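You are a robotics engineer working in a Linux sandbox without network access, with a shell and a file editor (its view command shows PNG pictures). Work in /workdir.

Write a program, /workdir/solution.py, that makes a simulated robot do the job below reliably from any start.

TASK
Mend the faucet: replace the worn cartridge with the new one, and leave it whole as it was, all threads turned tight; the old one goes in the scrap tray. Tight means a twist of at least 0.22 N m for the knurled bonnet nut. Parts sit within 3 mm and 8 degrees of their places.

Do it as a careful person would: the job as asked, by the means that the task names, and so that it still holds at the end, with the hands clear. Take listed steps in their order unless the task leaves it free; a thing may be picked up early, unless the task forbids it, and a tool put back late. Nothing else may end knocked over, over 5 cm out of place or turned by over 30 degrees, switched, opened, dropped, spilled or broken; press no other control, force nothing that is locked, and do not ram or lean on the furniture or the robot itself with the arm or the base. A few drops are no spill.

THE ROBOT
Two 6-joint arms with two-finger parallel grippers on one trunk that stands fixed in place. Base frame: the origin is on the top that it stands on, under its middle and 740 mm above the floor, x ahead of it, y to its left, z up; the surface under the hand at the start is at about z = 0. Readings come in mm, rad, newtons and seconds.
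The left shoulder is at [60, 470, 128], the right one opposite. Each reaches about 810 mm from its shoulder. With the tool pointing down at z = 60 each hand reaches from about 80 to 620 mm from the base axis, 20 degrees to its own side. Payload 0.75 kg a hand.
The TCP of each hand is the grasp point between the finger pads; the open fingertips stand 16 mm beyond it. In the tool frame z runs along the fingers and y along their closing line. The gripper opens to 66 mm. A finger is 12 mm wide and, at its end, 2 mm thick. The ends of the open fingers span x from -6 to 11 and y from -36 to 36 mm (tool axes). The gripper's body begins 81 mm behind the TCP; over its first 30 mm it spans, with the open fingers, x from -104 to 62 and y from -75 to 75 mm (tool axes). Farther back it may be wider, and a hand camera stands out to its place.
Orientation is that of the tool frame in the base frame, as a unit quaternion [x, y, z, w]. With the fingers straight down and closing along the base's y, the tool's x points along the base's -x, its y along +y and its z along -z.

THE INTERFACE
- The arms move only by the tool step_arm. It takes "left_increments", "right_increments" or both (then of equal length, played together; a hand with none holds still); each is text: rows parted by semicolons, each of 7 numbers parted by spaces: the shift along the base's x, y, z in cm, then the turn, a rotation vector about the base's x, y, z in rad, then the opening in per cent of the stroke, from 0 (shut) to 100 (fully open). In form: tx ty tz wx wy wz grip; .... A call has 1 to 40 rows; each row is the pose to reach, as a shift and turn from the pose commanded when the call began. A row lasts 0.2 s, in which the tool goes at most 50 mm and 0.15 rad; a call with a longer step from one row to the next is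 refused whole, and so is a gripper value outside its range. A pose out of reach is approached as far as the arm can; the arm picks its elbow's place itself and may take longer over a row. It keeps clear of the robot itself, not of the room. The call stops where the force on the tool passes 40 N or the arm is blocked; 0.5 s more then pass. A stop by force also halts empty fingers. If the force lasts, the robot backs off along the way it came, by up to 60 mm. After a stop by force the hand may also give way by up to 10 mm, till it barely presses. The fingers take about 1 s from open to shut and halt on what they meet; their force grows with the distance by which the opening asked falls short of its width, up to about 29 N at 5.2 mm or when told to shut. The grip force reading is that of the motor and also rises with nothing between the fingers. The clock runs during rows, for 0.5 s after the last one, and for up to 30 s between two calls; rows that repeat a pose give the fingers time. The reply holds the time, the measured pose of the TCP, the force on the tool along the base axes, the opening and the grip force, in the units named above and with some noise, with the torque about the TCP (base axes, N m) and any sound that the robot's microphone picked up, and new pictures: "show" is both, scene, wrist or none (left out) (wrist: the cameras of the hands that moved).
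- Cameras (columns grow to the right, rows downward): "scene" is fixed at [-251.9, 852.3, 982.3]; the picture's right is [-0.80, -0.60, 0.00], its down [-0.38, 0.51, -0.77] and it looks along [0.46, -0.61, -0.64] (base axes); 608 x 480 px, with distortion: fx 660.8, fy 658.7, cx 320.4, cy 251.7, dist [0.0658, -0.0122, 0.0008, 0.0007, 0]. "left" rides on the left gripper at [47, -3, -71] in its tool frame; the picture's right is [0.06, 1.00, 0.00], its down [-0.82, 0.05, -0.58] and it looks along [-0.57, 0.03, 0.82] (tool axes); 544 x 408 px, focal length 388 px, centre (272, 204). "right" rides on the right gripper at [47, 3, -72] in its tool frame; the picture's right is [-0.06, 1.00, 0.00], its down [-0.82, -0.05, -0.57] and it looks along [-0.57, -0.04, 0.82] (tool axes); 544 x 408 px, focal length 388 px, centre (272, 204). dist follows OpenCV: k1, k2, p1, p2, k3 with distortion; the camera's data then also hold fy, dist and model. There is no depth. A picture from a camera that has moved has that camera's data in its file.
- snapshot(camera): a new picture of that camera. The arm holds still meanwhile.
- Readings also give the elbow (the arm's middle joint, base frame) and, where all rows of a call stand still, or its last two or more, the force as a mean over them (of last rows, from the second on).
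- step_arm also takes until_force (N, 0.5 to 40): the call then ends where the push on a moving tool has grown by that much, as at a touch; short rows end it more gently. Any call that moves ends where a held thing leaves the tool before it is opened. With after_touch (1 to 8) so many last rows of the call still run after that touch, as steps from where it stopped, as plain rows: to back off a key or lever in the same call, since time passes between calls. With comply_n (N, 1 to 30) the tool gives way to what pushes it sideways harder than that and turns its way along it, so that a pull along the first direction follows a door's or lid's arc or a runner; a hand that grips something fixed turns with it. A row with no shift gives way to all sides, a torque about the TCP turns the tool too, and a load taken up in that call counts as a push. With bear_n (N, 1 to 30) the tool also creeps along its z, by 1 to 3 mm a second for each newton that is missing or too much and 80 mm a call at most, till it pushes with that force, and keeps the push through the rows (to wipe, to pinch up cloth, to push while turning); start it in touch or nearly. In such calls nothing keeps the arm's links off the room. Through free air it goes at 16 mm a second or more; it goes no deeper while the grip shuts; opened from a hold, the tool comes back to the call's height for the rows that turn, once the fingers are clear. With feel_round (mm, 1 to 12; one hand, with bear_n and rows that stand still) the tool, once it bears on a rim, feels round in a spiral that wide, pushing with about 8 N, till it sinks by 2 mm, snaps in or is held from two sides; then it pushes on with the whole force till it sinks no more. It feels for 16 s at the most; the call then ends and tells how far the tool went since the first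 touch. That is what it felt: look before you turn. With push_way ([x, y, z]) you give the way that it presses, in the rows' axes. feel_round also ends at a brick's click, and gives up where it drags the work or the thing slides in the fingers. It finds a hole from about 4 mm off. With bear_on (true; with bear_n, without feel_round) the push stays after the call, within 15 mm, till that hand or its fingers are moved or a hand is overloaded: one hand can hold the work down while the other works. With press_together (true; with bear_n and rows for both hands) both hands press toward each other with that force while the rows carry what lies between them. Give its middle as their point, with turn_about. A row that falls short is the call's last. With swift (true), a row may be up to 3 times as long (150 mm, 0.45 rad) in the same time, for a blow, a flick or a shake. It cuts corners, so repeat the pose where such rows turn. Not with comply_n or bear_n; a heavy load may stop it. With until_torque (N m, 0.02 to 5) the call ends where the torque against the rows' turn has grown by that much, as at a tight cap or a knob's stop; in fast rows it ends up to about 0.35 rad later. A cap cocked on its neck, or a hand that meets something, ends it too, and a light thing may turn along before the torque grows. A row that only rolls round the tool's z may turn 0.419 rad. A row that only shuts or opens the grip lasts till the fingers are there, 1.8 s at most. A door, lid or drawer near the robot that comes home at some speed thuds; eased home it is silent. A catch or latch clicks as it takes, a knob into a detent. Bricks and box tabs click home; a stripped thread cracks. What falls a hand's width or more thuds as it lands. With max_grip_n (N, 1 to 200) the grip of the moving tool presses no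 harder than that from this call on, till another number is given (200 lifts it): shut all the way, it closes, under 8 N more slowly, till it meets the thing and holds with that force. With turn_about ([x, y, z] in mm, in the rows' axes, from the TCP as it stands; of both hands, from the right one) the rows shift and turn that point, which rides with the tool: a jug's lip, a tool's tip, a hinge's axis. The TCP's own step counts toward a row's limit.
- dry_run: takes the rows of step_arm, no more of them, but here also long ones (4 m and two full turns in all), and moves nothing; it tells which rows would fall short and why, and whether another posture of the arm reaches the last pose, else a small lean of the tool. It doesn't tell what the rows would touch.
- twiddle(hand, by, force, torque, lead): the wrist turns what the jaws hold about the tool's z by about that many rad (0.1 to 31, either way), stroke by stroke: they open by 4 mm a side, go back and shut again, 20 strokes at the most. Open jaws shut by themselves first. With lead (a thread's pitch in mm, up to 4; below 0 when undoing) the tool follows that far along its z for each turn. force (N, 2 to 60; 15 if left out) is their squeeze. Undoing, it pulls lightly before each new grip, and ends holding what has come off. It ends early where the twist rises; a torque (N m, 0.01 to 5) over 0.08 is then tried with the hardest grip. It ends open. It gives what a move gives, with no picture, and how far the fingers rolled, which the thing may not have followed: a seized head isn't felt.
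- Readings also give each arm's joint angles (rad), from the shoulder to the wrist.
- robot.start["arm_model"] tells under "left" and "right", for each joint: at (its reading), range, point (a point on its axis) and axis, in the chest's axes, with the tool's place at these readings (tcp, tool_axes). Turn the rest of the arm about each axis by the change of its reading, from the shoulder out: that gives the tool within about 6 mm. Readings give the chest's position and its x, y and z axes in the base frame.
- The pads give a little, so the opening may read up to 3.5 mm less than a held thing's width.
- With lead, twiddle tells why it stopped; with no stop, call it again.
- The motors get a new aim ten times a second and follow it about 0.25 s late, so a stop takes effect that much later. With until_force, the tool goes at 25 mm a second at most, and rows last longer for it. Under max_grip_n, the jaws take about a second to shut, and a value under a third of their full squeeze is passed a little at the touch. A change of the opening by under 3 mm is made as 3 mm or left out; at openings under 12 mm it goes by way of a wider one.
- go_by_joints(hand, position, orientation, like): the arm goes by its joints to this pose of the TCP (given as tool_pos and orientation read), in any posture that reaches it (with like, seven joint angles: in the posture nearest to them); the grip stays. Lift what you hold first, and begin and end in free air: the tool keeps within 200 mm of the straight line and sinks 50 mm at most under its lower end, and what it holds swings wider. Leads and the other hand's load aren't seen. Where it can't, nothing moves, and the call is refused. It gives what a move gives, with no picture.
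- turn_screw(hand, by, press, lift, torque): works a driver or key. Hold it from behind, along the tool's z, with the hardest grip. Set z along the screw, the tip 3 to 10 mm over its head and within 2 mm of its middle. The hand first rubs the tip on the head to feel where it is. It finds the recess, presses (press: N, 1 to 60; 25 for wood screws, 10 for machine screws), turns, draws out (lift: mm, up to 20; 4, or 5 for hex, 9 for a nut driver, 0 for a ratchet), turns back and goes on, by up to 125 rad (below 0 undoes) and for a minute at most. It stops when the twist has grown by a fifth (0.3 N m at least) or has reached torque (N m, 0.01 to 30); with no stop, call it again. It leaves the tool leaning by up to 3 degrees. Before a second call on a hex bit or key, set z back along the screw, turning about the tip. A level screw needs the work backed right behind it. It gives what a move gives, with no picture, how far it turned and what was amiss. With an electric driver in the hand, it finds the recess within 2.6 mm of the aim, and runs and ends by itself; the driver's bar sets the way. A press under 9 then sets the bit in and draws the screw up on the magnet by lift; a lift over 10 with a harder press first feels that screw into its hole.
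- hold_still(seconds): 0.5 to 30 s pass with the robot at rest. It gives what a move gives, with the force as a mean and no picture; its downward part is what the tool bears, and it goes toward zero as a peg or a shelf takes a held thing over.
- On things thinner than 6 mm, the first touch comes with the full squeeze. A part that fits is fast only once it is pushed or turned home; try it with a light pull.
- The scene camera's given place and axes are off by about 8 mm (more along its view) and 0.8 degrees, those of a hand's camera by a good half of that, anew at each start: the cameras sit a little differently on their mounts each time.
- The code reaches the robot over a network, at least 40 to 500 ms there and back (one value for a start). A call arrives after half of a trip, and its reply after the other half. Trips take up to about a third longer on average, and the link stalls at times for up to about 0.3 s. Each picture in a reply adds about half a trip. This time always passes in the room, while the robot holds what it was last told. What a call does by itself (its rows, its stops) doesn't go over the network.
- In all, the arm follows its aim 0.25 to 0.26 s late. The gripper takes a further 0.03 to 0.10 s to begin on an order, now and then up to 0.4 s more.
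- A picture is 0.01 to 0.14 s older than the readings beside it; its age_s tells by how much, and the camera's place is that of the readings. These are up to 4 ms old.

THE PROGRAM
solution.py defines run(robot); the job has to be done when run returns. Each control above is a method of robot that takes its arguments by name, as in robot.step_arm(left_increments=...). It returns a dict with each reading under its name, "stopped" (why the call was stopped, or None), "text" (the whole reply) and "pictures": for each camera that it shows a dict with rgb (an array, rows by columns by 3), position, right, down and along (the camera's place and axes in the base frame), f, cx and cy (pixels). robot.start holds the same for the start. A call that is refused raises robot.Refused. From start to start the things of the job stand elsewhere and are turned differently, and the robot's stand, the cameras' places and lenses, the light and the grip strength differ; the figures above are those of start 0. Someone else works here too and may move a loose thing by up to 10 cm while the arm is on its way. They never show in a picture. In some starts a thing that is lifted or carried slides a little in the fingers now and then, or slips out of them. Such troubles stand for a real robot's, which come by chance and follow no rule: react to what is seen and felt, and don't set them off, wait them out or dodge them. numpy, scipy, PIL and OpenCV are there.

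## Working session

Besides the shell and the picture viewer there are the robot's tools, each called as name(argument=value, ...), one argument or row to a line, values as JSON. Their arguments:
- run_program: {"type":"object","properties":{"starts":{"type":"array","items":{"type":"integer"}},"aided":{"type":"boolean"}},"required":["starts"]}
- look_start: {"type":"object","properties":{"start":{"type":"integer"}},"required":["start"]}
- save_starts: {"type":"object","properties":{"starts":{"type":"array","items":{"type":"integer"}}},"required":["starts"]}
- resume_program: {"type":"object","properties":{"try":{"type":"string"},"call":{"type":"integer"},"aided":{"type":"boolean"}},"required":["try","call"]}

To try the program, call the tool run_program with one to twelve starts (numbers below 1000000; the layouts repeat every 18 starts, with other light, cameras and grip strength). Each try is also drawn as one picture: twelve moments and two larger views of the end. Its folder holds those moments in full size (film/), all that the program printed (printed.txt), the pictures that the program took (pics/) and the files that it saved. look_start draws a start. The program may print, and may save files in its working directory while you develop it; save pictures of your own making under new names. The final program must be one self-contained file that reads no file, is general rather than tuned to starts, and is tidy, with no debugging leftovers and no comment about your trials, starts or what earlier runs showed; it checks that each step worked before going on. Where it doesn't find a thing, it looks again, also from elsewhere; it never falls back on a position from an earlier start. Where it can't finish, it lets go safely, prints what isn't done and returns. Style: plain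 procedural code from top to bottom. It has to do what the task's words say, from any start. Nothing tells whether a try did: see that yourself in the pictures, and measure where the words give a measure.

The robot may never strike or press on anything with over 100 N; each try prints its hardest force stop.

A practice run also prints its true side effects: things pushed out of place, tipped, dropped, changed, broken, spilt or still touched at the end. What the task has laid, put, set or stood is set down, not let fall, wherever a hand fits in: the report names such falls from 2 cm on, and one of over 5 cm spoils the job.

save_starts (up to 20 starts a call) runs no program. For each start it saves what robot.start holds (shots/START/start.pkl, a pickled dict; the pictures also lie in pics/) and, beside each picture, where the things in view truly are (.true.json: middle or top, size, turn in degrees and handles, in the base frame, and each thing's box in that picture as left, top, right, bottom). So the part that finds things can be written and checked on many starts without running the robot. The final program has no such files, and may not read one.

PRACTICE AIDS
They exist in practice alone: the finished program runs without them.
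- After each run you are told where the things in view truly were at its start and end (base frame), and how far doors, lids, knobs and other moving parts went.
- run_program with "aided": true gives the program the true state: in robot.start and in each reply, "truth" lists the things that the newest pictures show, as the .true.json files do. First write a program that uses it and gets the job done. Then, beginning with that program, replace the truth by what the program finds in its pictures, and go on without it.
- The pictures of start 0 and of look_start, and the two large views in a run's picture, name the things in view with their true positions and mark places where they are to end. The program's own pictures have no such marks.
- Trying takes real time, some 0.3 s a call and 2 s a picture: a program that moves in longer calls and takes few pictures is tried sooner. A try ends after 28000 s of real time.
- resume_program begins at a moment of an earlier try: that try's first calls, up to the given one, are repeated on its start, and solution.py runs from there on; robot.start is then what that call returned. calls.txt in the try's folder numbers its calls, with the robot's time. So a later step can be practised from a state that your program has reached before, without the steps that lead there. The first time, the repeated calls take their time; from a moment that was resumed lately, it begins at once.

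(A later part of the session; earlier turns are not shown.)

```bash
cd /workdir; ls; wc -l src/*.py dev/*.py; cat mk.sh; cat src/a_base.py
```

```text
__pycache__
dev
mk.sh
pics
runs
shots
solution.py
src
start0
  327 src/a_base.py
  262 src/b_vision.py
  132 src/c_parts.py
  115 src/d_calib.py
  162 src/e_handle.py
   79 dev/base.py
   47 dev/dbg.py
   39 dev/dims.py
   30 dev/e1.py
   26 dev/e10.py
   38 dev/e11.py
   12 dev/e12.py
   25 dev/e13.py
   24 dev/e2.py
   26 dev/e3.py
   18 dev/e4.py
   13 dev/e5.py
   21 dev/e6.py
   22 dev/e7.py
   20 dev/e8.py
   53 dev/e9.py
   19 dev/mont.py
   48 dev/off.py
   11 dev/t1.py
   10 dev/t10.py
    4 dev/t11.py
   16 dev/t12.py
    8 dev/t13.py
   48 dev/t14.py
   19 dev/t15.py
   21 dev/t16.py
   22 dev/t17.py
    8 dev/t18.py
   23 dev/t19.py
    4 dev/t2.py
  101 dev/t3.py
   11 dev/t4.py
   76 dev/t5.py
   13 dev/t6.py
   15 dev/t7.py
   58 dev/t8.py
    9 dev/t9.py
   19 dev/vt.py
 2054 total
#!/bin/bash
cd /workdir; cat src/*.py dev/dbg.py dev/$1.py > solution.py; python3 -m py_compile solution.py
"""Replace the worn cartridge of a single-lever faucet.

Both hands first calibrate themselves on the faucet with their own cameras. The nearer hand
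takes off lever, dome cap and bonnet nut and stands them on the bench. The right hand sets the
worn cartridge in the scrap tray and the left hand fits the new one. The nearer hand then
screws the nut tight and presses cap and lever home.

Lengths are in mm, angles in degrees (joints in rad), poses are 4 x 4 matrices. A part's frame
has its origin in the middle of its underside, z up, and -y toward spout, key or lever arm.
"""
import cv2
import numpy as np
from scipy.ndimage import gaussian_filter1d
from scipy.optimize import least_squares
from scipy.spatial.transform import Rotation

HANDS = ("left", "right")
SIDE = {"left": 1, "right": -1}
FULL_OPENING = 66.0
FINGERTIP = 16.0        # the fingertips lie this far beyond the TCP
WRIST = 200.0           # the wrist lies this far behind it
REACH = 586.0           # how far the wrist may be from the shoulder with the elbow still bent
PAD_MIDDLE = 2.0        # and the middle of the pads this far along the tool's x

# The arm's errors: six joint offsets and the wrist's sag (degrees), a height offset (mm),
# then the shift (mm) and turn (degrees) of the camera on its mount.
ERROR_SPREAD = np.array([0.7, 0.7, 1.5, 3, 3, 3, 0.5, 4, 5, 5, 6, 0.5, 0.5, 0.5])

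state = {}


class Trouble(Exception):
    """A step that cannot be done."""


# ---------------------------------------------------------------- poses

def pose(position=(0, 0, 0), turn=(0, 0, 0)):
    """A pose from a position and a rotation vector."""
    result = np.eye(4)
    result[:3, :3] = cv2.Rodrigues(np.radians(np.array(turn, float)))[0]
    result[:3, 3] = position
    return result


def inverse(frame):
    return np.linalg.inv(frame)


def carry(frame, points):
    return np.asarray(points, float) @ frame[:3, :3].T + frame[:3, 3]


def turn_of(frame):
    return Rotation.from_matrix(frame[:3, :3]).as_rotvec(degrees=True)


def wrap(angle):
    return (angle + 180) % 360 - 180


def heading(frame):
    """How far a frame's y axis is turned from the base's y, seen from above."""
    return np.degrees(np.arctan2(-frame[0, 1], frame[1, 1]))


def slant(frame):
    """The angle between a frame's z axis and the plumb line."""
    return np.degrees(np.arccos(min(1.0, abs(frame[2, 2]))))


def lean_of(tool):
    """The level rotation vector that takes a tool from straight down to where it points."""
    axis = np.cross((0, 0, -1), tool[:3, 2])
    return axis * np.degrees(np.arccos(np.clip(-tool[2, 2], -1, 1))) / max(np.linalg.norm(axis), 1e-9)


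def standing(x, y, z=0.0, yaw=0.0):
    return pose((x, y, z), (0, 0, yaw))


def raised(frame, height):
    return pose((0, 0, height)) @ frame


def pointing(position, yaw, tilt=0.0):
    """A tool pose with level closing line, the fingers tilted from straight down toward yaw."""
    return pose(position, (0, 0, yaw)) @ pose(turn=(0, 180 - tilt, 0))


# ---------------------------------------------------------------- the arms

def note(reply):
    state["reading"] = reply
    return reply


def read(hand, name):
    return np.array(state["reading"][f"{hand}_{name}"], float)


def read_joints(hand):
    return read(hand, "joint angles")[state[hand]["moving"]]


def read_tool(hand):
    tool = pose(read(hand, "tool_pos"))
    tool[:3, :3] = Rotation.from_quat(read(hand, "orientation")).as_matrix()
    return tool


def set_up(robot):
    state.clear()
    state["robot"] = robot
    note(robot.start)
    chest = np.array(robot.start["chest position"], float)
    for hand in HANDS:
        model = robot.start["arm_model"][hand]
        lengths = np.linalg.norm(model["axis"], axis=1)
        moving = lengths > 0.5
        tool = pose(chest + model["tcp"])
        tool[:3, :3] = Rotation.from_matrix(np.transpose(model["tool_axes"])).as_matrix()
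        state[hand] = {
            "moving": moving,
            "at": np.array(model["at"])[moving],
            "range": np.array(model["range"])[moving],
            "points": np.array(model["point"])[moving] + chest,
            "axes": np.array(model["axis"])[moving] / lengths[moving, None],
            "tool": tool,
            "errors": np.zeros(len(ERROR_SPREAD)),
            "opening": FULL_OPENING,
            "holding": None,
            "strain": np.zeros(6),
        }
        state[hand]["mount"] = inverse(read_tool(hand)) @ given_camera(robot.start["pictures"][hand])


def forward(hand, joints):
    """The tool's pose at these joint angles, and a point and direction of each joint's axis."""
    arm = state[hand]
    rotation, shift = np.eye(3), np.zeros(3)
    points, axes = np.empty((6, 3)), np.empty((6, 3))
    for k, angle in enumerate(joints - arm["at"]):
        points[k] = rotation @ arm["points"][k] + shift
        axes[k] = rotation @ arm["axes"][k]
        rotation = rotation @ cv2.Rodrigues(arm["axes"][k] * angle)[0]
        shift = points[k] - rotation @ arm["points"][k]
    moved = np.eye(4)
    moved[:3, :3], moved[:3, 3] = rotation, shift
    return moved @ arm["tool"], points, axes


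def joint_offsets(tool, axes, errors):
    """True joint angles less those read; the wrist also gives way to the hand's weight."""
    offsets = errors[:6].copy()
    offsets[3:5] += errors[6] * (axes[3:5] @ (-tool[1, 2], tool[0, 2], 0))
    return np.radians(offsets)


def corrected(hand, tool, joints, errors):
    """Where a tool truly is that is read at this pose."""
    nominal, _, axes = forward(hand, joints)
    true = forward(hand, joints + joint_offsets(nominal, axes, errors))[0]
    return raised(true @ inverse(nominal) @ tool, errors[7])


def tool_now(hand):
    return corrected(hand, read_tool(hand), read_joints(hand), state[hand]["errors"])


def solve_joints(hand, goal, joints):
    """The joint readings near the given ones that bring the true tool to goal, and the miss."""
    errors = state[hand]["errors"]
    goal = raised(goal, -errors[7])
    for _ in range(25):
        nominal, _, axes = forward(hand, joints)
        tool, points, axes = forward(hand, joints + joint_offsets(nominal, axes, errors))
        turn = cv2.Rodrigues(goal[:3, :3] @ tool[:3, :3].T)[0].ravel()
        miss = np.r_[goal[:3, 3] - tool[:3, 3], 200 * turn]
        if np.abs(miss).max() < 0.02:
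            break
        jacobian = np.vstack([np.cross(axes, tool[:3, 3] - points).T, 200 * axes.T])
        step = np.linalg.solve(jacobian.T @ jacobian + 9 * np.eye(6), jacobian.T @ miss)
        joints = joints + step * min(1.0, 0.3 / np.abs(step).max())
        joints[2] = max(joints[2], 0.25)
    return joints, np.linalg.norm(miss)


def leeway(hand, joints):
    """How far (rad) a posture is from the joints' ends, a stretched elbow and a straight wrist."""
    low, high = state[hand]["range"].T
    return min((joints - low).min(), (high - joints).min(), joints[2] - 0.38, joints[4] - 0.2)


def plan_line(hand, joints, start, goal, pace=35.0):
    """Postures along the straight line from start to goal, and the least leeway on it."""
    leans = [lean_of(frame) for frame in (start, goal)]
    yaws = [heading(pose(turn=-lean) @ frame) for lean, frame in zip(leans, (start, goal))]
    lean = leans[1] - leans[0]
    way = goal[:3, 3] - start[:3, 3]
    shortest = wrap(yaws[1] - yaws[0])
    plans = []
    for swing in (shortest, shortest - np.copysign(360, shortest)):
        count = int(max(np.linalg.norm(way) / pace, np.hypot(swing, np.linalg.norm(lean)) / 7)) + 1
        postures, least = [joints], np.inf
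        for part in np.arange(1, count + 1) / count:
            point = pose(start[:3, 3] + way * part, leans[0] + lean * part)
            point = point @ pointing((0, 0, 0), yaws[0] + swing * part)
            posture, miss = solve_joints(hand, point, postures[-1])
            postures.append(posture)
            least = min(least, leeway(hand, posture) - miss / 10)
        plans.append((postures[1:], least))
        low, high = state[hand]["range"][5]
        if low < postures[-1][5] < high:
            return plans[-1]
    return max(plans, key=lambda plan: plan[1])


def route_leeway(hand, goals):
    """The least leeway on the way from where the hand is through these poses."""
    joints, start, least = read_joints(hand), tool_now(hand), np.inf
    for goal in goals:
        postures, room = plan_line(hand, joints, start, goal, pace=80)
        joints, start, least = postures[-1], goal, min(least, room)
        if least < -0.3:
            break
    return least


def step(hand, rows, **options):
    """Play rows of shift (mm) and turn (degrees) with the hand's present opening."""
    grip = 100 * state[hand]["opening"] / FULL_OPENING
    lines = [np.r_[np.array(row[:3]) / 10, np.radians(row[3:]), grip] for row in rows]
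    text = "; ".join(" ".join(f"{value:.4f}" for value in line) for line in lines)
    return note(state["robot"].step_arm(**{f"{hand}_increments": text}, **options))


def move(hand, goal, pace=35.0, rest=1, **options):
    """Move the true tool straight to goal, at most pace mm a row; stops at a stopped call."""
    start = tool_now(hand)
    first = solve_joints(hand, start, read_joints(hand))[0]
    postures = [first] + plan_line(hand, first, start, goal, pace)[0]
    frames = [forward(hand, first)[0]]
    for before, after in zip(postures, postures[1:]):
        end = forward(hand, after)[0]
        count = int(max(np.linalg.norm((end - frames[-1])[:3, 3]) / 44,
                        np.linalg.norm(turn_of(end @ inverse(frames[-1]))) / 7.5)) + 1
        frames += [forward(hand, before + (after - before) * (k + 1) / count)[0] for k in range(count)]
    for begin in range(0, len(frames) - 1, 22):
        origin = frames[begin]
        rows = [np.r_[frame[:3, 3] - origin[:3, 3], turn_of(frame @ inverse(origin))]
                for frame in frames[begin + 1:begin + 23]]
        if begin + 23 >= len(frames):
            rows += rows[-1:] * rest
        reply = step(hand, rows, **options)
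        if reply["stopped"]:
            break
    return reply


def roll(hand, angle, rise=0.0, pace=8.0, **options):
    """Turn the last joint alone, anticlockwise seen from above, and lift the hand meanwhile."""
    count = int(abs(angle) / pace) + 1
    whole = np.r_[0, 0, rise, -read_tool(hand)[:3, 2] * angle]
    return step(hand, [whole * (k + 1) / count for k in range(count)], **options)


def gap_to(hand, goal):
    """The shift and the turn from the true tool to goal."""
    tool = tool_now(hand)
    return goal[:3, 3] - tool[:3, 3], turn_of(goal @ inverse(tool))


def nudge(hand, goal, point=(0, 0, 0), gain=0.8):
    """Swing the wrist, which hardly sticks, so that a point in the hand comes over its place."""
    tool = tool_now(hand)
    wrist, here = carry(tool, (0, 0, -WRIST)), carry(tool, point)
    miss = (carry(goal, point) - here) * (gain, gain, 0)
    swing = np.degrees(np.cross((0, 0, 1), miss) / (here - wrist)[2])
    turn = swing + tool[:3, 2] * ((gain * gap_to(hand, goal)[1] - swing) @ tool[:3, 2])
    return step(hand, [np.r_[np.cross(np.radians(turn), tool[:3, 3] - wrist), turn]])


def settle(hand, goal, within=0.7, point=(0, 0, 0), tries=10):
    """Work off what the joints' friction leaves of the way to goal; returns the sideways miss."""
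    for attempt in range(tries + 1):
        shift, turn = gap_to(hand, goal)
        miss = np.linalg.norm((carry(goal, point) - carry(tool_now(hand), point))[:2])
        rough = np.linalg.norm(shift[:2] + np.cross(np.radians(turn), goal[:3, 2] * -WRIST)[:2]) > 4 or abs(shift[2]) > 2
        if attempt == tries or miss < within and not rough and abs(turn[2]) < 1.5:
            return miss
        if rough and attempt < tries - 3:
            step(hand, [np.r_[shift, turn] * 0.8])
        else:
            nudge(hand, goal, point)


def set_grip(hand, opening, **options):
    state[hand]["opening"] = min(opening, FULL_OPENING)
    return step(hand, [np.zeros(6)] * 3, **options)


def shoulder(hand):
    return state[hand]["points"][1]


def bearing(hand, point):
    """The direction and distance from a hand's shoulder to a point, seen from above."""
    x, y = np.array(point[:2]) - shoulder(hand)[:2]
    return np.degrees(np.arctan2(y, x)), np.hypot(x, y)



def stretch(hand, tool):
    return np.linalg.norm(carry(tool, (0, 0, -WRIST)) - shoulder(hand))


def within_reach(hand, tool, reach=REACH):
    """The pose with the fingers leant outward as far as the arm needs to get there."""
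    outward = np.radians(bearing(hand, tool[:2, 3])[0])
    for lean in range(60):
        leant = pose(tool[:3, 3], (lean * np.sin(outward), -lean * np.cos(outward), 0)) @ pose(-tool[:3, 3]) @ tool
        if stretch(hand, leant) <= reach:
            break
    return leant
```

```bash
cd /workdir; cat src/b_vision.py src/c_parts.py
```

```text
# ---------------------------------------------------------------- pictures

ANY, WARMER, COOLER, DARKER = range(4)      # how the inside of an outline differs from the outside


def given_camera(picture):
    camera = pose(picture["position"])
    axes = np.column_stack([picture["right"], picture["down"], picture["along"]])
    camera[:3, :3] = Rotation.from_matrix(axes).as_matrix()
    return camera


def look(hand):
    """A picture of the resting hand's camera, with the readings that go with it."""
    picture = step(hand, [np.zeros(6)] * 2, show="wrist")["pictures"][hand]
    return {
        "hand": hand,
        "rgb": cv2.GaussianBlur(picture["rgb"].astype(np.float32), (0, 0), 0.8),
        "f": picture["f"],
        "centre": np.array([picture["cx"], picture["cy"]]),
        "tool": read_tool(hand),
        "joints": read_joints(hand),
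        "width": float(read(hand, "grip_width")),
        "given": given_camera(picture),
    }


def mount(hand, errors=None):
    """The camera's pose in the tool's frame."""
    errors = state[hand]["errors"] if errors is None else errors
    return state[hand]["mount"] @ pose(errors[8:11], errors[11:14])


def tool_of(view, errors=None):
    errors = state[view["hand"]]["errors"] if errors is None else errors
    return corrected(view["hand"], view["tool"], view["joints"], errors)


def camera_of(view, errors=None):
    return tool_of(view, errors) @ mount(view["hand"], errors)


def project(view, in_camera, points):
    points = carry(in_camera, points)
    return view["centre"] + view["f"] * points[..., :2] / np.maximum(points[..., 2:], 1.0)


def on_level(view, pixels, height):
    """Where the lines of sight through these pixels meet a level plane."""
    camera = camera_of(view)
    flat = (np.atleast_2d(pixels) - view["centre"]) / view["f"]
    rays = np.c_[flat, np.ones(len(flat))] @ camera[:3, :3].T
    return camera[:3, 3] + rays * (height - camera[2, 3]) / np.minimum(rays[:, 2:], -0.02)


def sample(image, pixels, outside=0):
    pixels = pixels.astype(np.float32)
    return cv2.remap(image, pixels[..., 0], pixels[..., 1], cv2.INTER_LINEAR,
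                     borderMode=cv2.BORDER_CONSTANT, borderValue=outside)


def warmth(rgb):
    return np.log((rgb[..., 0] + 8) / (rgb[..., 2] + 8))


def redness(rgb):
    red, green, blue = np.moveaxis(rgb, -1, 0)
    return np.minimum(red - 2 * green + blue, red - blue) / (red + 25)


def blueness(rgb):
    red, green, blue = np.moveaxis(rgb, -1, 0)
    return (blue - (red + green) / 2) / (blue + 25)


def patches(score, level, smallest=5):
    """The patches where score passes level: rows of column, row and area."""
    count, _, stats, middles = cv2.connectedComponentsWithStats((score > level).astype(np.uint8))
    found = np.c_[middles, stats[:, cv2.CC_STAT_AREA]][1:count]
    return found[found[:, 2] >= smallest]


def find_dot(view, colour, pixel, radius, reach):
    """The middle of a dot of this colour and about this radius (pixels) near a pixel, or None."""
    span = int(reach + 2 * radius + 4)
    grid = np.stack(np.meshgrid(*[np.arange(-span, span + 1)] * 2), -1) + np.round(pixel)
    score = colour(sample(view["rgb"], grid))
    smooth = cv2.blur(score, (int(radius) // 2 * 2 + 1,) * 2)
    smooth[np.linalg.norm(grid - pixel, axis=-1) > reach + radius] = -1
    peak = np.unravel_index(smooth.argmax(), smooth.shape)
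    if smooth[peak] < 0.12:
        return None
    ground = max(np.median(score[np.linalg.norm(grid - grid[peak], axis=-1) < 2.2 * radius + 2]), 0)
    labels = cv2.connectedComponents((score > (smooth[peak] + ground) / 2).astype(np.uint8))[1]
    dot = labels == labels[peak]
    if labels[peak] == 0 or not 0.3 < dot.sum() / (np.pi * radius ** 2) < 1.7:
        return None
    return grid[dot].mean(0)


# ---------------------------------------------------------------- outlines
# An outline is an array with a row for each sample: a point, a second point a little farther
# along the edge (so that the inside lies to the left as the camera sees it) and the contrast.

def segment(start, end, contrast, count):
    start, end = np.array(start, float), np.array(end, float)
    points = start + (end - start) * ((np.arange(count) + 1) / (count + 1))[:, None]
    return np.c_[points, points + (end - start) / 100, np.full(count, contrast)]


def arc(radius, height, contrast, middle=0.0, span=360.0, count=48):
    angles = np.radians(middle + span * ((np.arange(count) + 0.5) / count - 0.5))
    ends = [np.c_[radius * np.cos(a), radius * np.sin(a), np.full(count, height)]
            for a in (angles, angles + 0.01)]
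    return np.c_[ends[0], ends[1], np.full(count, contrast)]


def unhidden(outline, eye, posts):
    """The samples that no post (radius, bottom, top) on the part's axis hides from the eye."""
    points = outline[:, :3]
    rays = eye - points
    keep = np.ones(len(points), bool)
    for radius, bottom, top in posts:
        first, last = [np.clip((z - points[:, 2]) / rays[:, 2], 0, 1) for z in (bottom, top)]
        nearest = -(points[:, :2] * rays[:, :2]).sum(1) / (rays[:, :2] ** 2).sum(1)
        passing = points[:, :2] + rays[:, :2] * np.clip(nearest, first, last)[:, None]
        keep &= (np.linalg.norm(passing, axis=1) > radius) | (last <= first)
    return outline[keep]


def finger_outline(width):
    pieces = []
    for side in (-1, 1):
        y = side * width / 2
        corners = [(-10.7, y, -30), (-2.6, y, FINGERTIP), (7.5, y, FINGERTIP),
                   (7.5, y + side * 1.1, FINGERTIP), (12, y + side * 19.3, -15)][::-side]
        counts = [24, 6, 0, 20][::-side]
        pieces += [segment(a, b, DARKER, n) for a, b, n in zip(corners, corners[1:], counts) if n]
    return np.vstack(pieces)


def open_area(view):
    """Which pixels are free of the fingers and the picture's rim."""
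    if "open" not in view:
        area = np.zeros(view["rgb"].shape[:2], np.uint8)
        area[3:-3, 3:-3] = 1
        in_camera = inverse(mount(view["hand"]))
        for side in (-1, 1):
            y = side * view["width"] / 2
            corners = [(-15, y, -55), (-2.6, y, FINGERTIP), (7.5, y, FINGERTIP),
                       (15, y + side * 32, -36), (15, y + side * 60, -36), (0, y + side * 60, -60)]
            hull = cv2.convexHull(project(view, in_camera, corners).astype(np.int32))
            cv2.fillConvexPoly(area, hull, 0)
            cv2.polylines(area, [hull], True, 0, 7)
        view["open"] = area
    return view["open"]


def find_edges(view, in_camera, outline, reach):
    """Search across each sample of an outline for its edge: model points, pixels and normals."""
    pixels = project(view, in_camera, outline[:, :3])
    along = project(view, in_camera, outline[:, 3:6]) - pixels
    normals = np.c_[-along[:, 1], along[:, 0]] / (np.linalg.norm(along, axis=1)[:, None] + 1e-9)
    offsets = np.arange(-reach - 4, reach + 4.1, 0.5)
    lines = pixels[:, None] + normals[:, None] * offsets[:, None]
    colours = sample(view["rgb"], lines)
    slope = np.linalg.norm(gaussian_filter1d(colours, 1.5, axis=1, order=1), axis=2)
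    inner, outer = np.roll(colours, 6, 1), np.roll(colours, -6, 1)
    warmer = warmth(inner) - warmth(outer)
    darker = np.log((outer.sum(2) + 30) / (inner.sum(2) + 30))
    contrast = outline[:, 6:7].astype(int)
    fitting = np.choose(contrast, [np.ones_like(warmer), warmer / 0.5, -warmer / 0.3, darker])
    usable = (sample(open_area(view), lines) > 0) | (contrast == DARKER)
    usable &= (np.abs(offsets) <= reach) & (fitting > 0.4) & (colours.min(2) + colours.max(2) > 0)
    usable &= (slope >= np.roll(slope, 1, 1)) & (slope > np.roll(slope, -1, 1)) & (slope > 1.0)
    nearness = 1 - 0.5 * (offsets / reach) ** 2
    score = np.where(usable, np.sqrt(slope) * np.minimum(fitting, 1) * nearness, 0)
    found = score.max(1) > 0
    rows, best = np.flatnonzero(found), score.argmax(1)[found]
    before, at, after = slope[rows, best - 1], slope[rows, best], slope[rows, best + 1]
    exact = offsets[best] + 0.25 * (before - after) / (before - 2 * at + after)
    return outline[found, :3], pixels[found] + normals[found] * exact[:, None], normals[found]


def measure(view, in_camera, shape, reach):
    """Find a shape's edges and dots: their points on the shape, their pixels and normals."""
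    outline, dots = shape(inverse(in_camera)[:3, 3])
    found = [find_edges(view, in_camera, outline, reach)]
    for point, radius, colour in dots:
        size = view["f"] * radius / np.linalg.norm(carry(in_camera, point))
        pixel = find_dot(view, colour, project(view, in_camera, point), size, reach)
        if pixel is not None:
            found.append((np.tile(point, (8, 1)), np.tile(pixel, (8, 1)), np.tile(np.eye(2), (4, 1))))
    return [np.vstack(column) for column in zip(*found)]


def misfit(view, in_camera, measured):
    points, pixels, normals = measured
    return ((project(view, in_camera, points) - pixels) * normals).sum(1)


def fit(sights, frames, values, spread, reaches):
    """Adjust values till the shapes lie on their edges.

    sights are pairs of view and shape, frames(values) gives each shape's pose in its camera,
    spread is how far each value is expected to be from 0, reaches are the search widths of the
    rounds. Returns the values and, for each sight, how many samples agree with them.
    """
    def residuals(trial, measured, scale):
        pixels = np.concatenate([misfit(view, frame, found) for (view, _), frame, found
                                 in zip(sights, frames(trial), measured)]) / scale
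        return np.r_[0.7 * np.sign(pixels) * np.sqrt(np.log1p(pixels ** 2)), trial / spread]

    for reach in reaches:
        measured = [measure(view, frame, shape, reach) for (view, shape), frame in zip(sights, frames(values))]
        values = least_squares(residuals, values, args=(measured, max(0.7, reach / 5)),
                               x_scale=spread, max_nfev=12, ftol=1e-4).x
    agreeing = [int((np.abs(misfit(view, frame, found)) < 1.2).sum())
                for (view, _), frame, found in zip(sights, frames(values), measured)]
    return values, agreeing


def in_sight(view, in_camera, shape):
    """How many of a shape's samples lie in the open part of the picture."""
    outline, dots = shape(inverse(in_camera)[:3, 3])
    points = np.vstack([outline[:, :3]] + [[point] * 8 for point, _, _ in dots])
    return int(sample(open_area(view), project(view, in_camera, points)[None]).sum())


def fit_part(view, shape, guess, pivot, spread, reaches=(12, 6, 3)):
    """A part's pose from one picture, and what share of it agrees; spread is in pivot's frame."""
    def placed(values):
        return pivot @ pose(values[:3], values[3:]) @ inverse(pivot) @ guess

    from_base = inverse(camera_of(view))
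    values, agreeing = fit([(view, shape)], lambda values: [from_base @ placed(values)],
                           np.zeros(6), np.array(spread, float), reaches)
    return placed(values), agreeing[0] / max(in_sight(view, from_base @ placed(values), shape), 50)


def ring_places(view, rings, middle, span=130, count=4):
    """Where near middle an upright part with these level circles on it seems to stand."""
    steps = np.arange(-span - 26, span + 27)
    ground = np.stack(np.meshgrid(steps, steps, [0]), -1)[:, :, 0] + middle
    shades = np.log(view["rgb"] + 25)
    score = 0
    for radius, height in rings:
        pixels = project(view, inverse(camera_of(view)), ground + (0, 0, height))
        plan, seen = sample(shades, pixels), sample(open_area(view), pixels)
        slopes = [cv2.Sobel(plan, cv2.CV_32F, *order) * seen[..., None] for order in ((1, 0), (0, 1))]
        for angle in np.arange(24) * np.pi / 12:
            across = np.abs(slopes[0] * np.cos(angle) + slopes[1] * np.sin(angle)).max(2)
            along = np.abs(slopes[1] * np.cos(angle) - slopes[0] * np.sin(angle)).max(2)
            x, y = 26 + round(radius * np.cos(angle)), 26 + round(radius * np.sin(angle))
            edge = (across - along) / (across + along + 0.2)
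            score = score + edge[y:y + 2 * span + 1, x:x + 2 * span + 1]
    score = cv2.GaussianBlur(score.astype(np.float32), (0, 0), 0.8)
    peaks = np.argwhere(score == cv2.dilate(score, np.ones((15, 15))))
    peaks = peaks[np.argsort(-score[tuple(peaks.T)])[:count]]
    return [ground[row + 26, column + 26] for row, column in peaks]


# ---------------------------------------------------------------- the parts' shapes
# A shape gives, for an eye in the part's frame, the outline and the dots (point, radius, colour).

SLAB = np.array([(-90, 50), (-90, -100), (90, -100), (90, 50)], float)
SLAB_TOP = 36.0
COLLAR_TOP = 117.0
NECK, STEM = (11.3, 36.0, 51.55), (6.2, 51.5, 66.0)        # radius, bottom and top on a cartridge
LEVER_DOTS = np.array([(-4, -5.3, 26.2), (4, -5.3, 26.2)])


def sight_angles(eye, radius):
    """The direction of the eye from the axis, and half the arc of a cylinder that faces it."""
    return (np.degrees(np.arctan2(eye[1], eye[0])),
            np.degrees(np.arccos(min(1.0, radius / np.hypot(eye[0], eye[1])))))


def far_arc(eye, radius, height, contrast, count):
    facing, half = sight_angles(eye, radius)
    return arc(radius, height, contrast, facing + 180, 360 - 2 * half, count)


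def near_arc(eye, radius, height, contrast, count):
    facing, half = sight_angles(eye, radius)
    return arc(radius, height, contrast, facing, 2 * half, int(count * half / 90))


def flanks(eye, radius, bottom, top, contrast, count):
    facing, half = np.radians(sight_angles(eye, radius))
    rising, falling = [(radius * np.cos(a), radius * np.sin(a)) for a in (facing + half, facing - half)]
    count *= half > 0.3
    return np.vstack([segment((*rising, bottom), (*rising, top), contrast, count),
                      segment((*falling, top), (*falling, bottom), contrast, count)])


def lever_shape(eye):
    arm = [segment((x, -24, 25.5), (x, -60, 25.5), ANY, 8) for x in (-10.5, 10.5)]
    dots = [(point, 2.4, colour) for point, colour in zip(LEVER_DOTS, (redness, blueness))]
    return np.vstack([arc(18.75, 26, ANY)] + arm), dots


def cap_shape(eye):
    return np.vstack([arc(12.9, 28, ANY), far_arc(eye, 21.9, 24.9, ANY, 24), near_arc(eye, 25.3, 0, ANY, 20)]), []


def nut_shape(eye):
    return np.vstack([arc(22.5, 16, ANY), arc(12.35, 16, ANY, count=32), near_arc(eye, 22.7, 0.2, ANY, 20)]), []


def stem_shape(eye):
    """The top of a cartridge, which shows whatever is fitted round it."""
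    corners = np.array([(-1, -1), (1, -1), (1, 1), (-1, 1)])
    edges = [unhidden(arc(11.5, NECK[2], ANY, count=36), eye, [STEM])]
    for a, b in zip(corners, np.roll(corners, -1, 0)):
        a, b = 0.9 * a + 0.1 * b, 0.9 * b + 0.1 * a
        facing = (a + b) @ eye[:2] > 40
        for size, height in [(4.16, STEM[2]), (4.45, 52)] if facing else [(4.45, STEM[2])]:
            edges.append(segment((*a * size, height), (*b * size, height), ANY, 6))
    sides = [np.linalg.det([eye[:2], corner]) for corner in corners]
    for corner in corners[[np.argmin(sides), np.argmax(sides)]] * 4.34:
        edges.append(segment((*corner, STEM[1]), (*corner, STEM[2]), ANY, 5))
    return np.vstack(edges), []


def cartridge_shape(eye, contrast=ANY):
    body = [unhidden(far_arc(eye, 17.5, 35.4, contrast, 24), eye, [NECK, STEM]),
            near_arc(eye, 17.5, 35.4, ANY, 16), near_arc(eye, 17.5, 0.9, contrast, 24),
            flanks(eye, 17.4, 3, 33, contrast, 8)]
    dot = unhidden(np.array([(-14.3, 0, 36.2)]), eye, [(12.5, 36, NECK[2])])
    return np.vstack(body + [stem_shape(eye)[0]]), [(point, 1.8, redness) for point in dot]


def blue_cartridge_shape(eye):
    return cartridge_shape(eye, COOLER)


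# What is known of each loose part: the circles on it that it is found by (radius, height), the
# jaws' opening on it, the height at which they hold it, and the heights of its underside when
# it sits in its place, when it enters it, and when it passes over the faucet.
LEVER = dict(name="lever", shape=lever_shape, rings=[(18.75, 26)], yaws=range(0, 360, 15),
             height=26, width=41.5, hold=11, seat=137, mouth=151, clear=162)
CAP = dict(name="dome cap", shape=cap_shape, rings=[(12.9, 28), (12.9, 28), (22.5, 24)], yaws=[0],
           height=28, width=50.2, hold=11, seat=107, mouth=125, clear=162)
NUT = dict(name="bonnet nut", shape=nut_shape, rings=[(22.5, 16), (12.35, 16)], yaws=[0],
           height=16, width=44.9, hold=10.5, seat=109, mouth=125, clear=162)
WORN = dict(name="worn cartridge", shape=cartridge_shape, rings=[(11.5, 51.5), (17.5, 35.5)], yaws=range(0, 360, 18),
            height=66, width=21.6, hold=46, seat=85, mouth=117, clear=130)
NEW = dict(WORN, name="new cartridge", shape=blue_cartridge_shape)


def slab_outline(eye, top):
    """The slab's edges that stand clear against the bench, beside a faucet that is top high."""
    edges = [segment((*a, SLAB_TOP), (*b, SLAB_TOP), COOLER, 30)
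             for a, b in zip(SLAB, np.roll(SLAB, -1, 0))
             if np.linalg.det([b - a, eye[:2] - a]) > -2 * np.linalg.norm(b - a)]
    outline = unhidden(np.vstack(edges), eye, [(29, SLAB_TOP, top)])
    points, keep = outline[:, :3], np.ones(len(outline), bool)
    for height in [62, 80, 98] + [156] * (top > 156):
        passing = points + (eye - points) * (height - SLAB_TOP) / (eye[2] - SLAB_TOP)
        keep &= (np.abs(passing[:, 0]) > 19) | (passing[:, 1] > 0) | (passing[:, 1] < -124)
    return outline[keep]


def on_slab(eye, shape, seat, top):
    lift = np.array([0, 0, seat])
    outline, dots = shape(eye - lift)
    return (np.vstack([slab_outline(eye, top), outline + np.r_[lift, lift, 0]]),
            [(point + lift, radius, colour) for point, radius, colour in dots])


def whole_faucet(eye):
    return on_slab(eye, lever_shape, LEVER["seat"], 163)


def faucet_with_stem(eye):
    return on_slab(eye, stem_shape, NEW["seat"], 151)


def empty_faucet(eye):
    rim = unhidden(far_arc(eye, 25.35, 107.4, ANY, 24), eye, [(21, 107, COLLAR_TOP)])
    return np.vstack([slab_outline(eye, COLLAR_TOP), rim, far_arc(eye, 20.05, COLLAR_TOP, WARMER, 32),
                      near_arc(eye, 17.5, COLLAR_TOP, COOLER, 28)]), []


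WHOLE = dict(name="faucet", shape=whole_faucet, rings=[(18.75, 163)], yaws=range(-40, 41, 8), height=163)
OPENED = dict(WHOLE, shape=faucet_with_stem, rings=[(11.5, 136.5)], height=151)
EMPTY = dict(WHOLE, shape=empty_faucet, rings=[(20, COLLAR_TOP), (17.5, COLLAR_TOP)], height=COLLAR_TOP)


def fingers(width):
    return lambda eye: (finger_outline(width), [])
```

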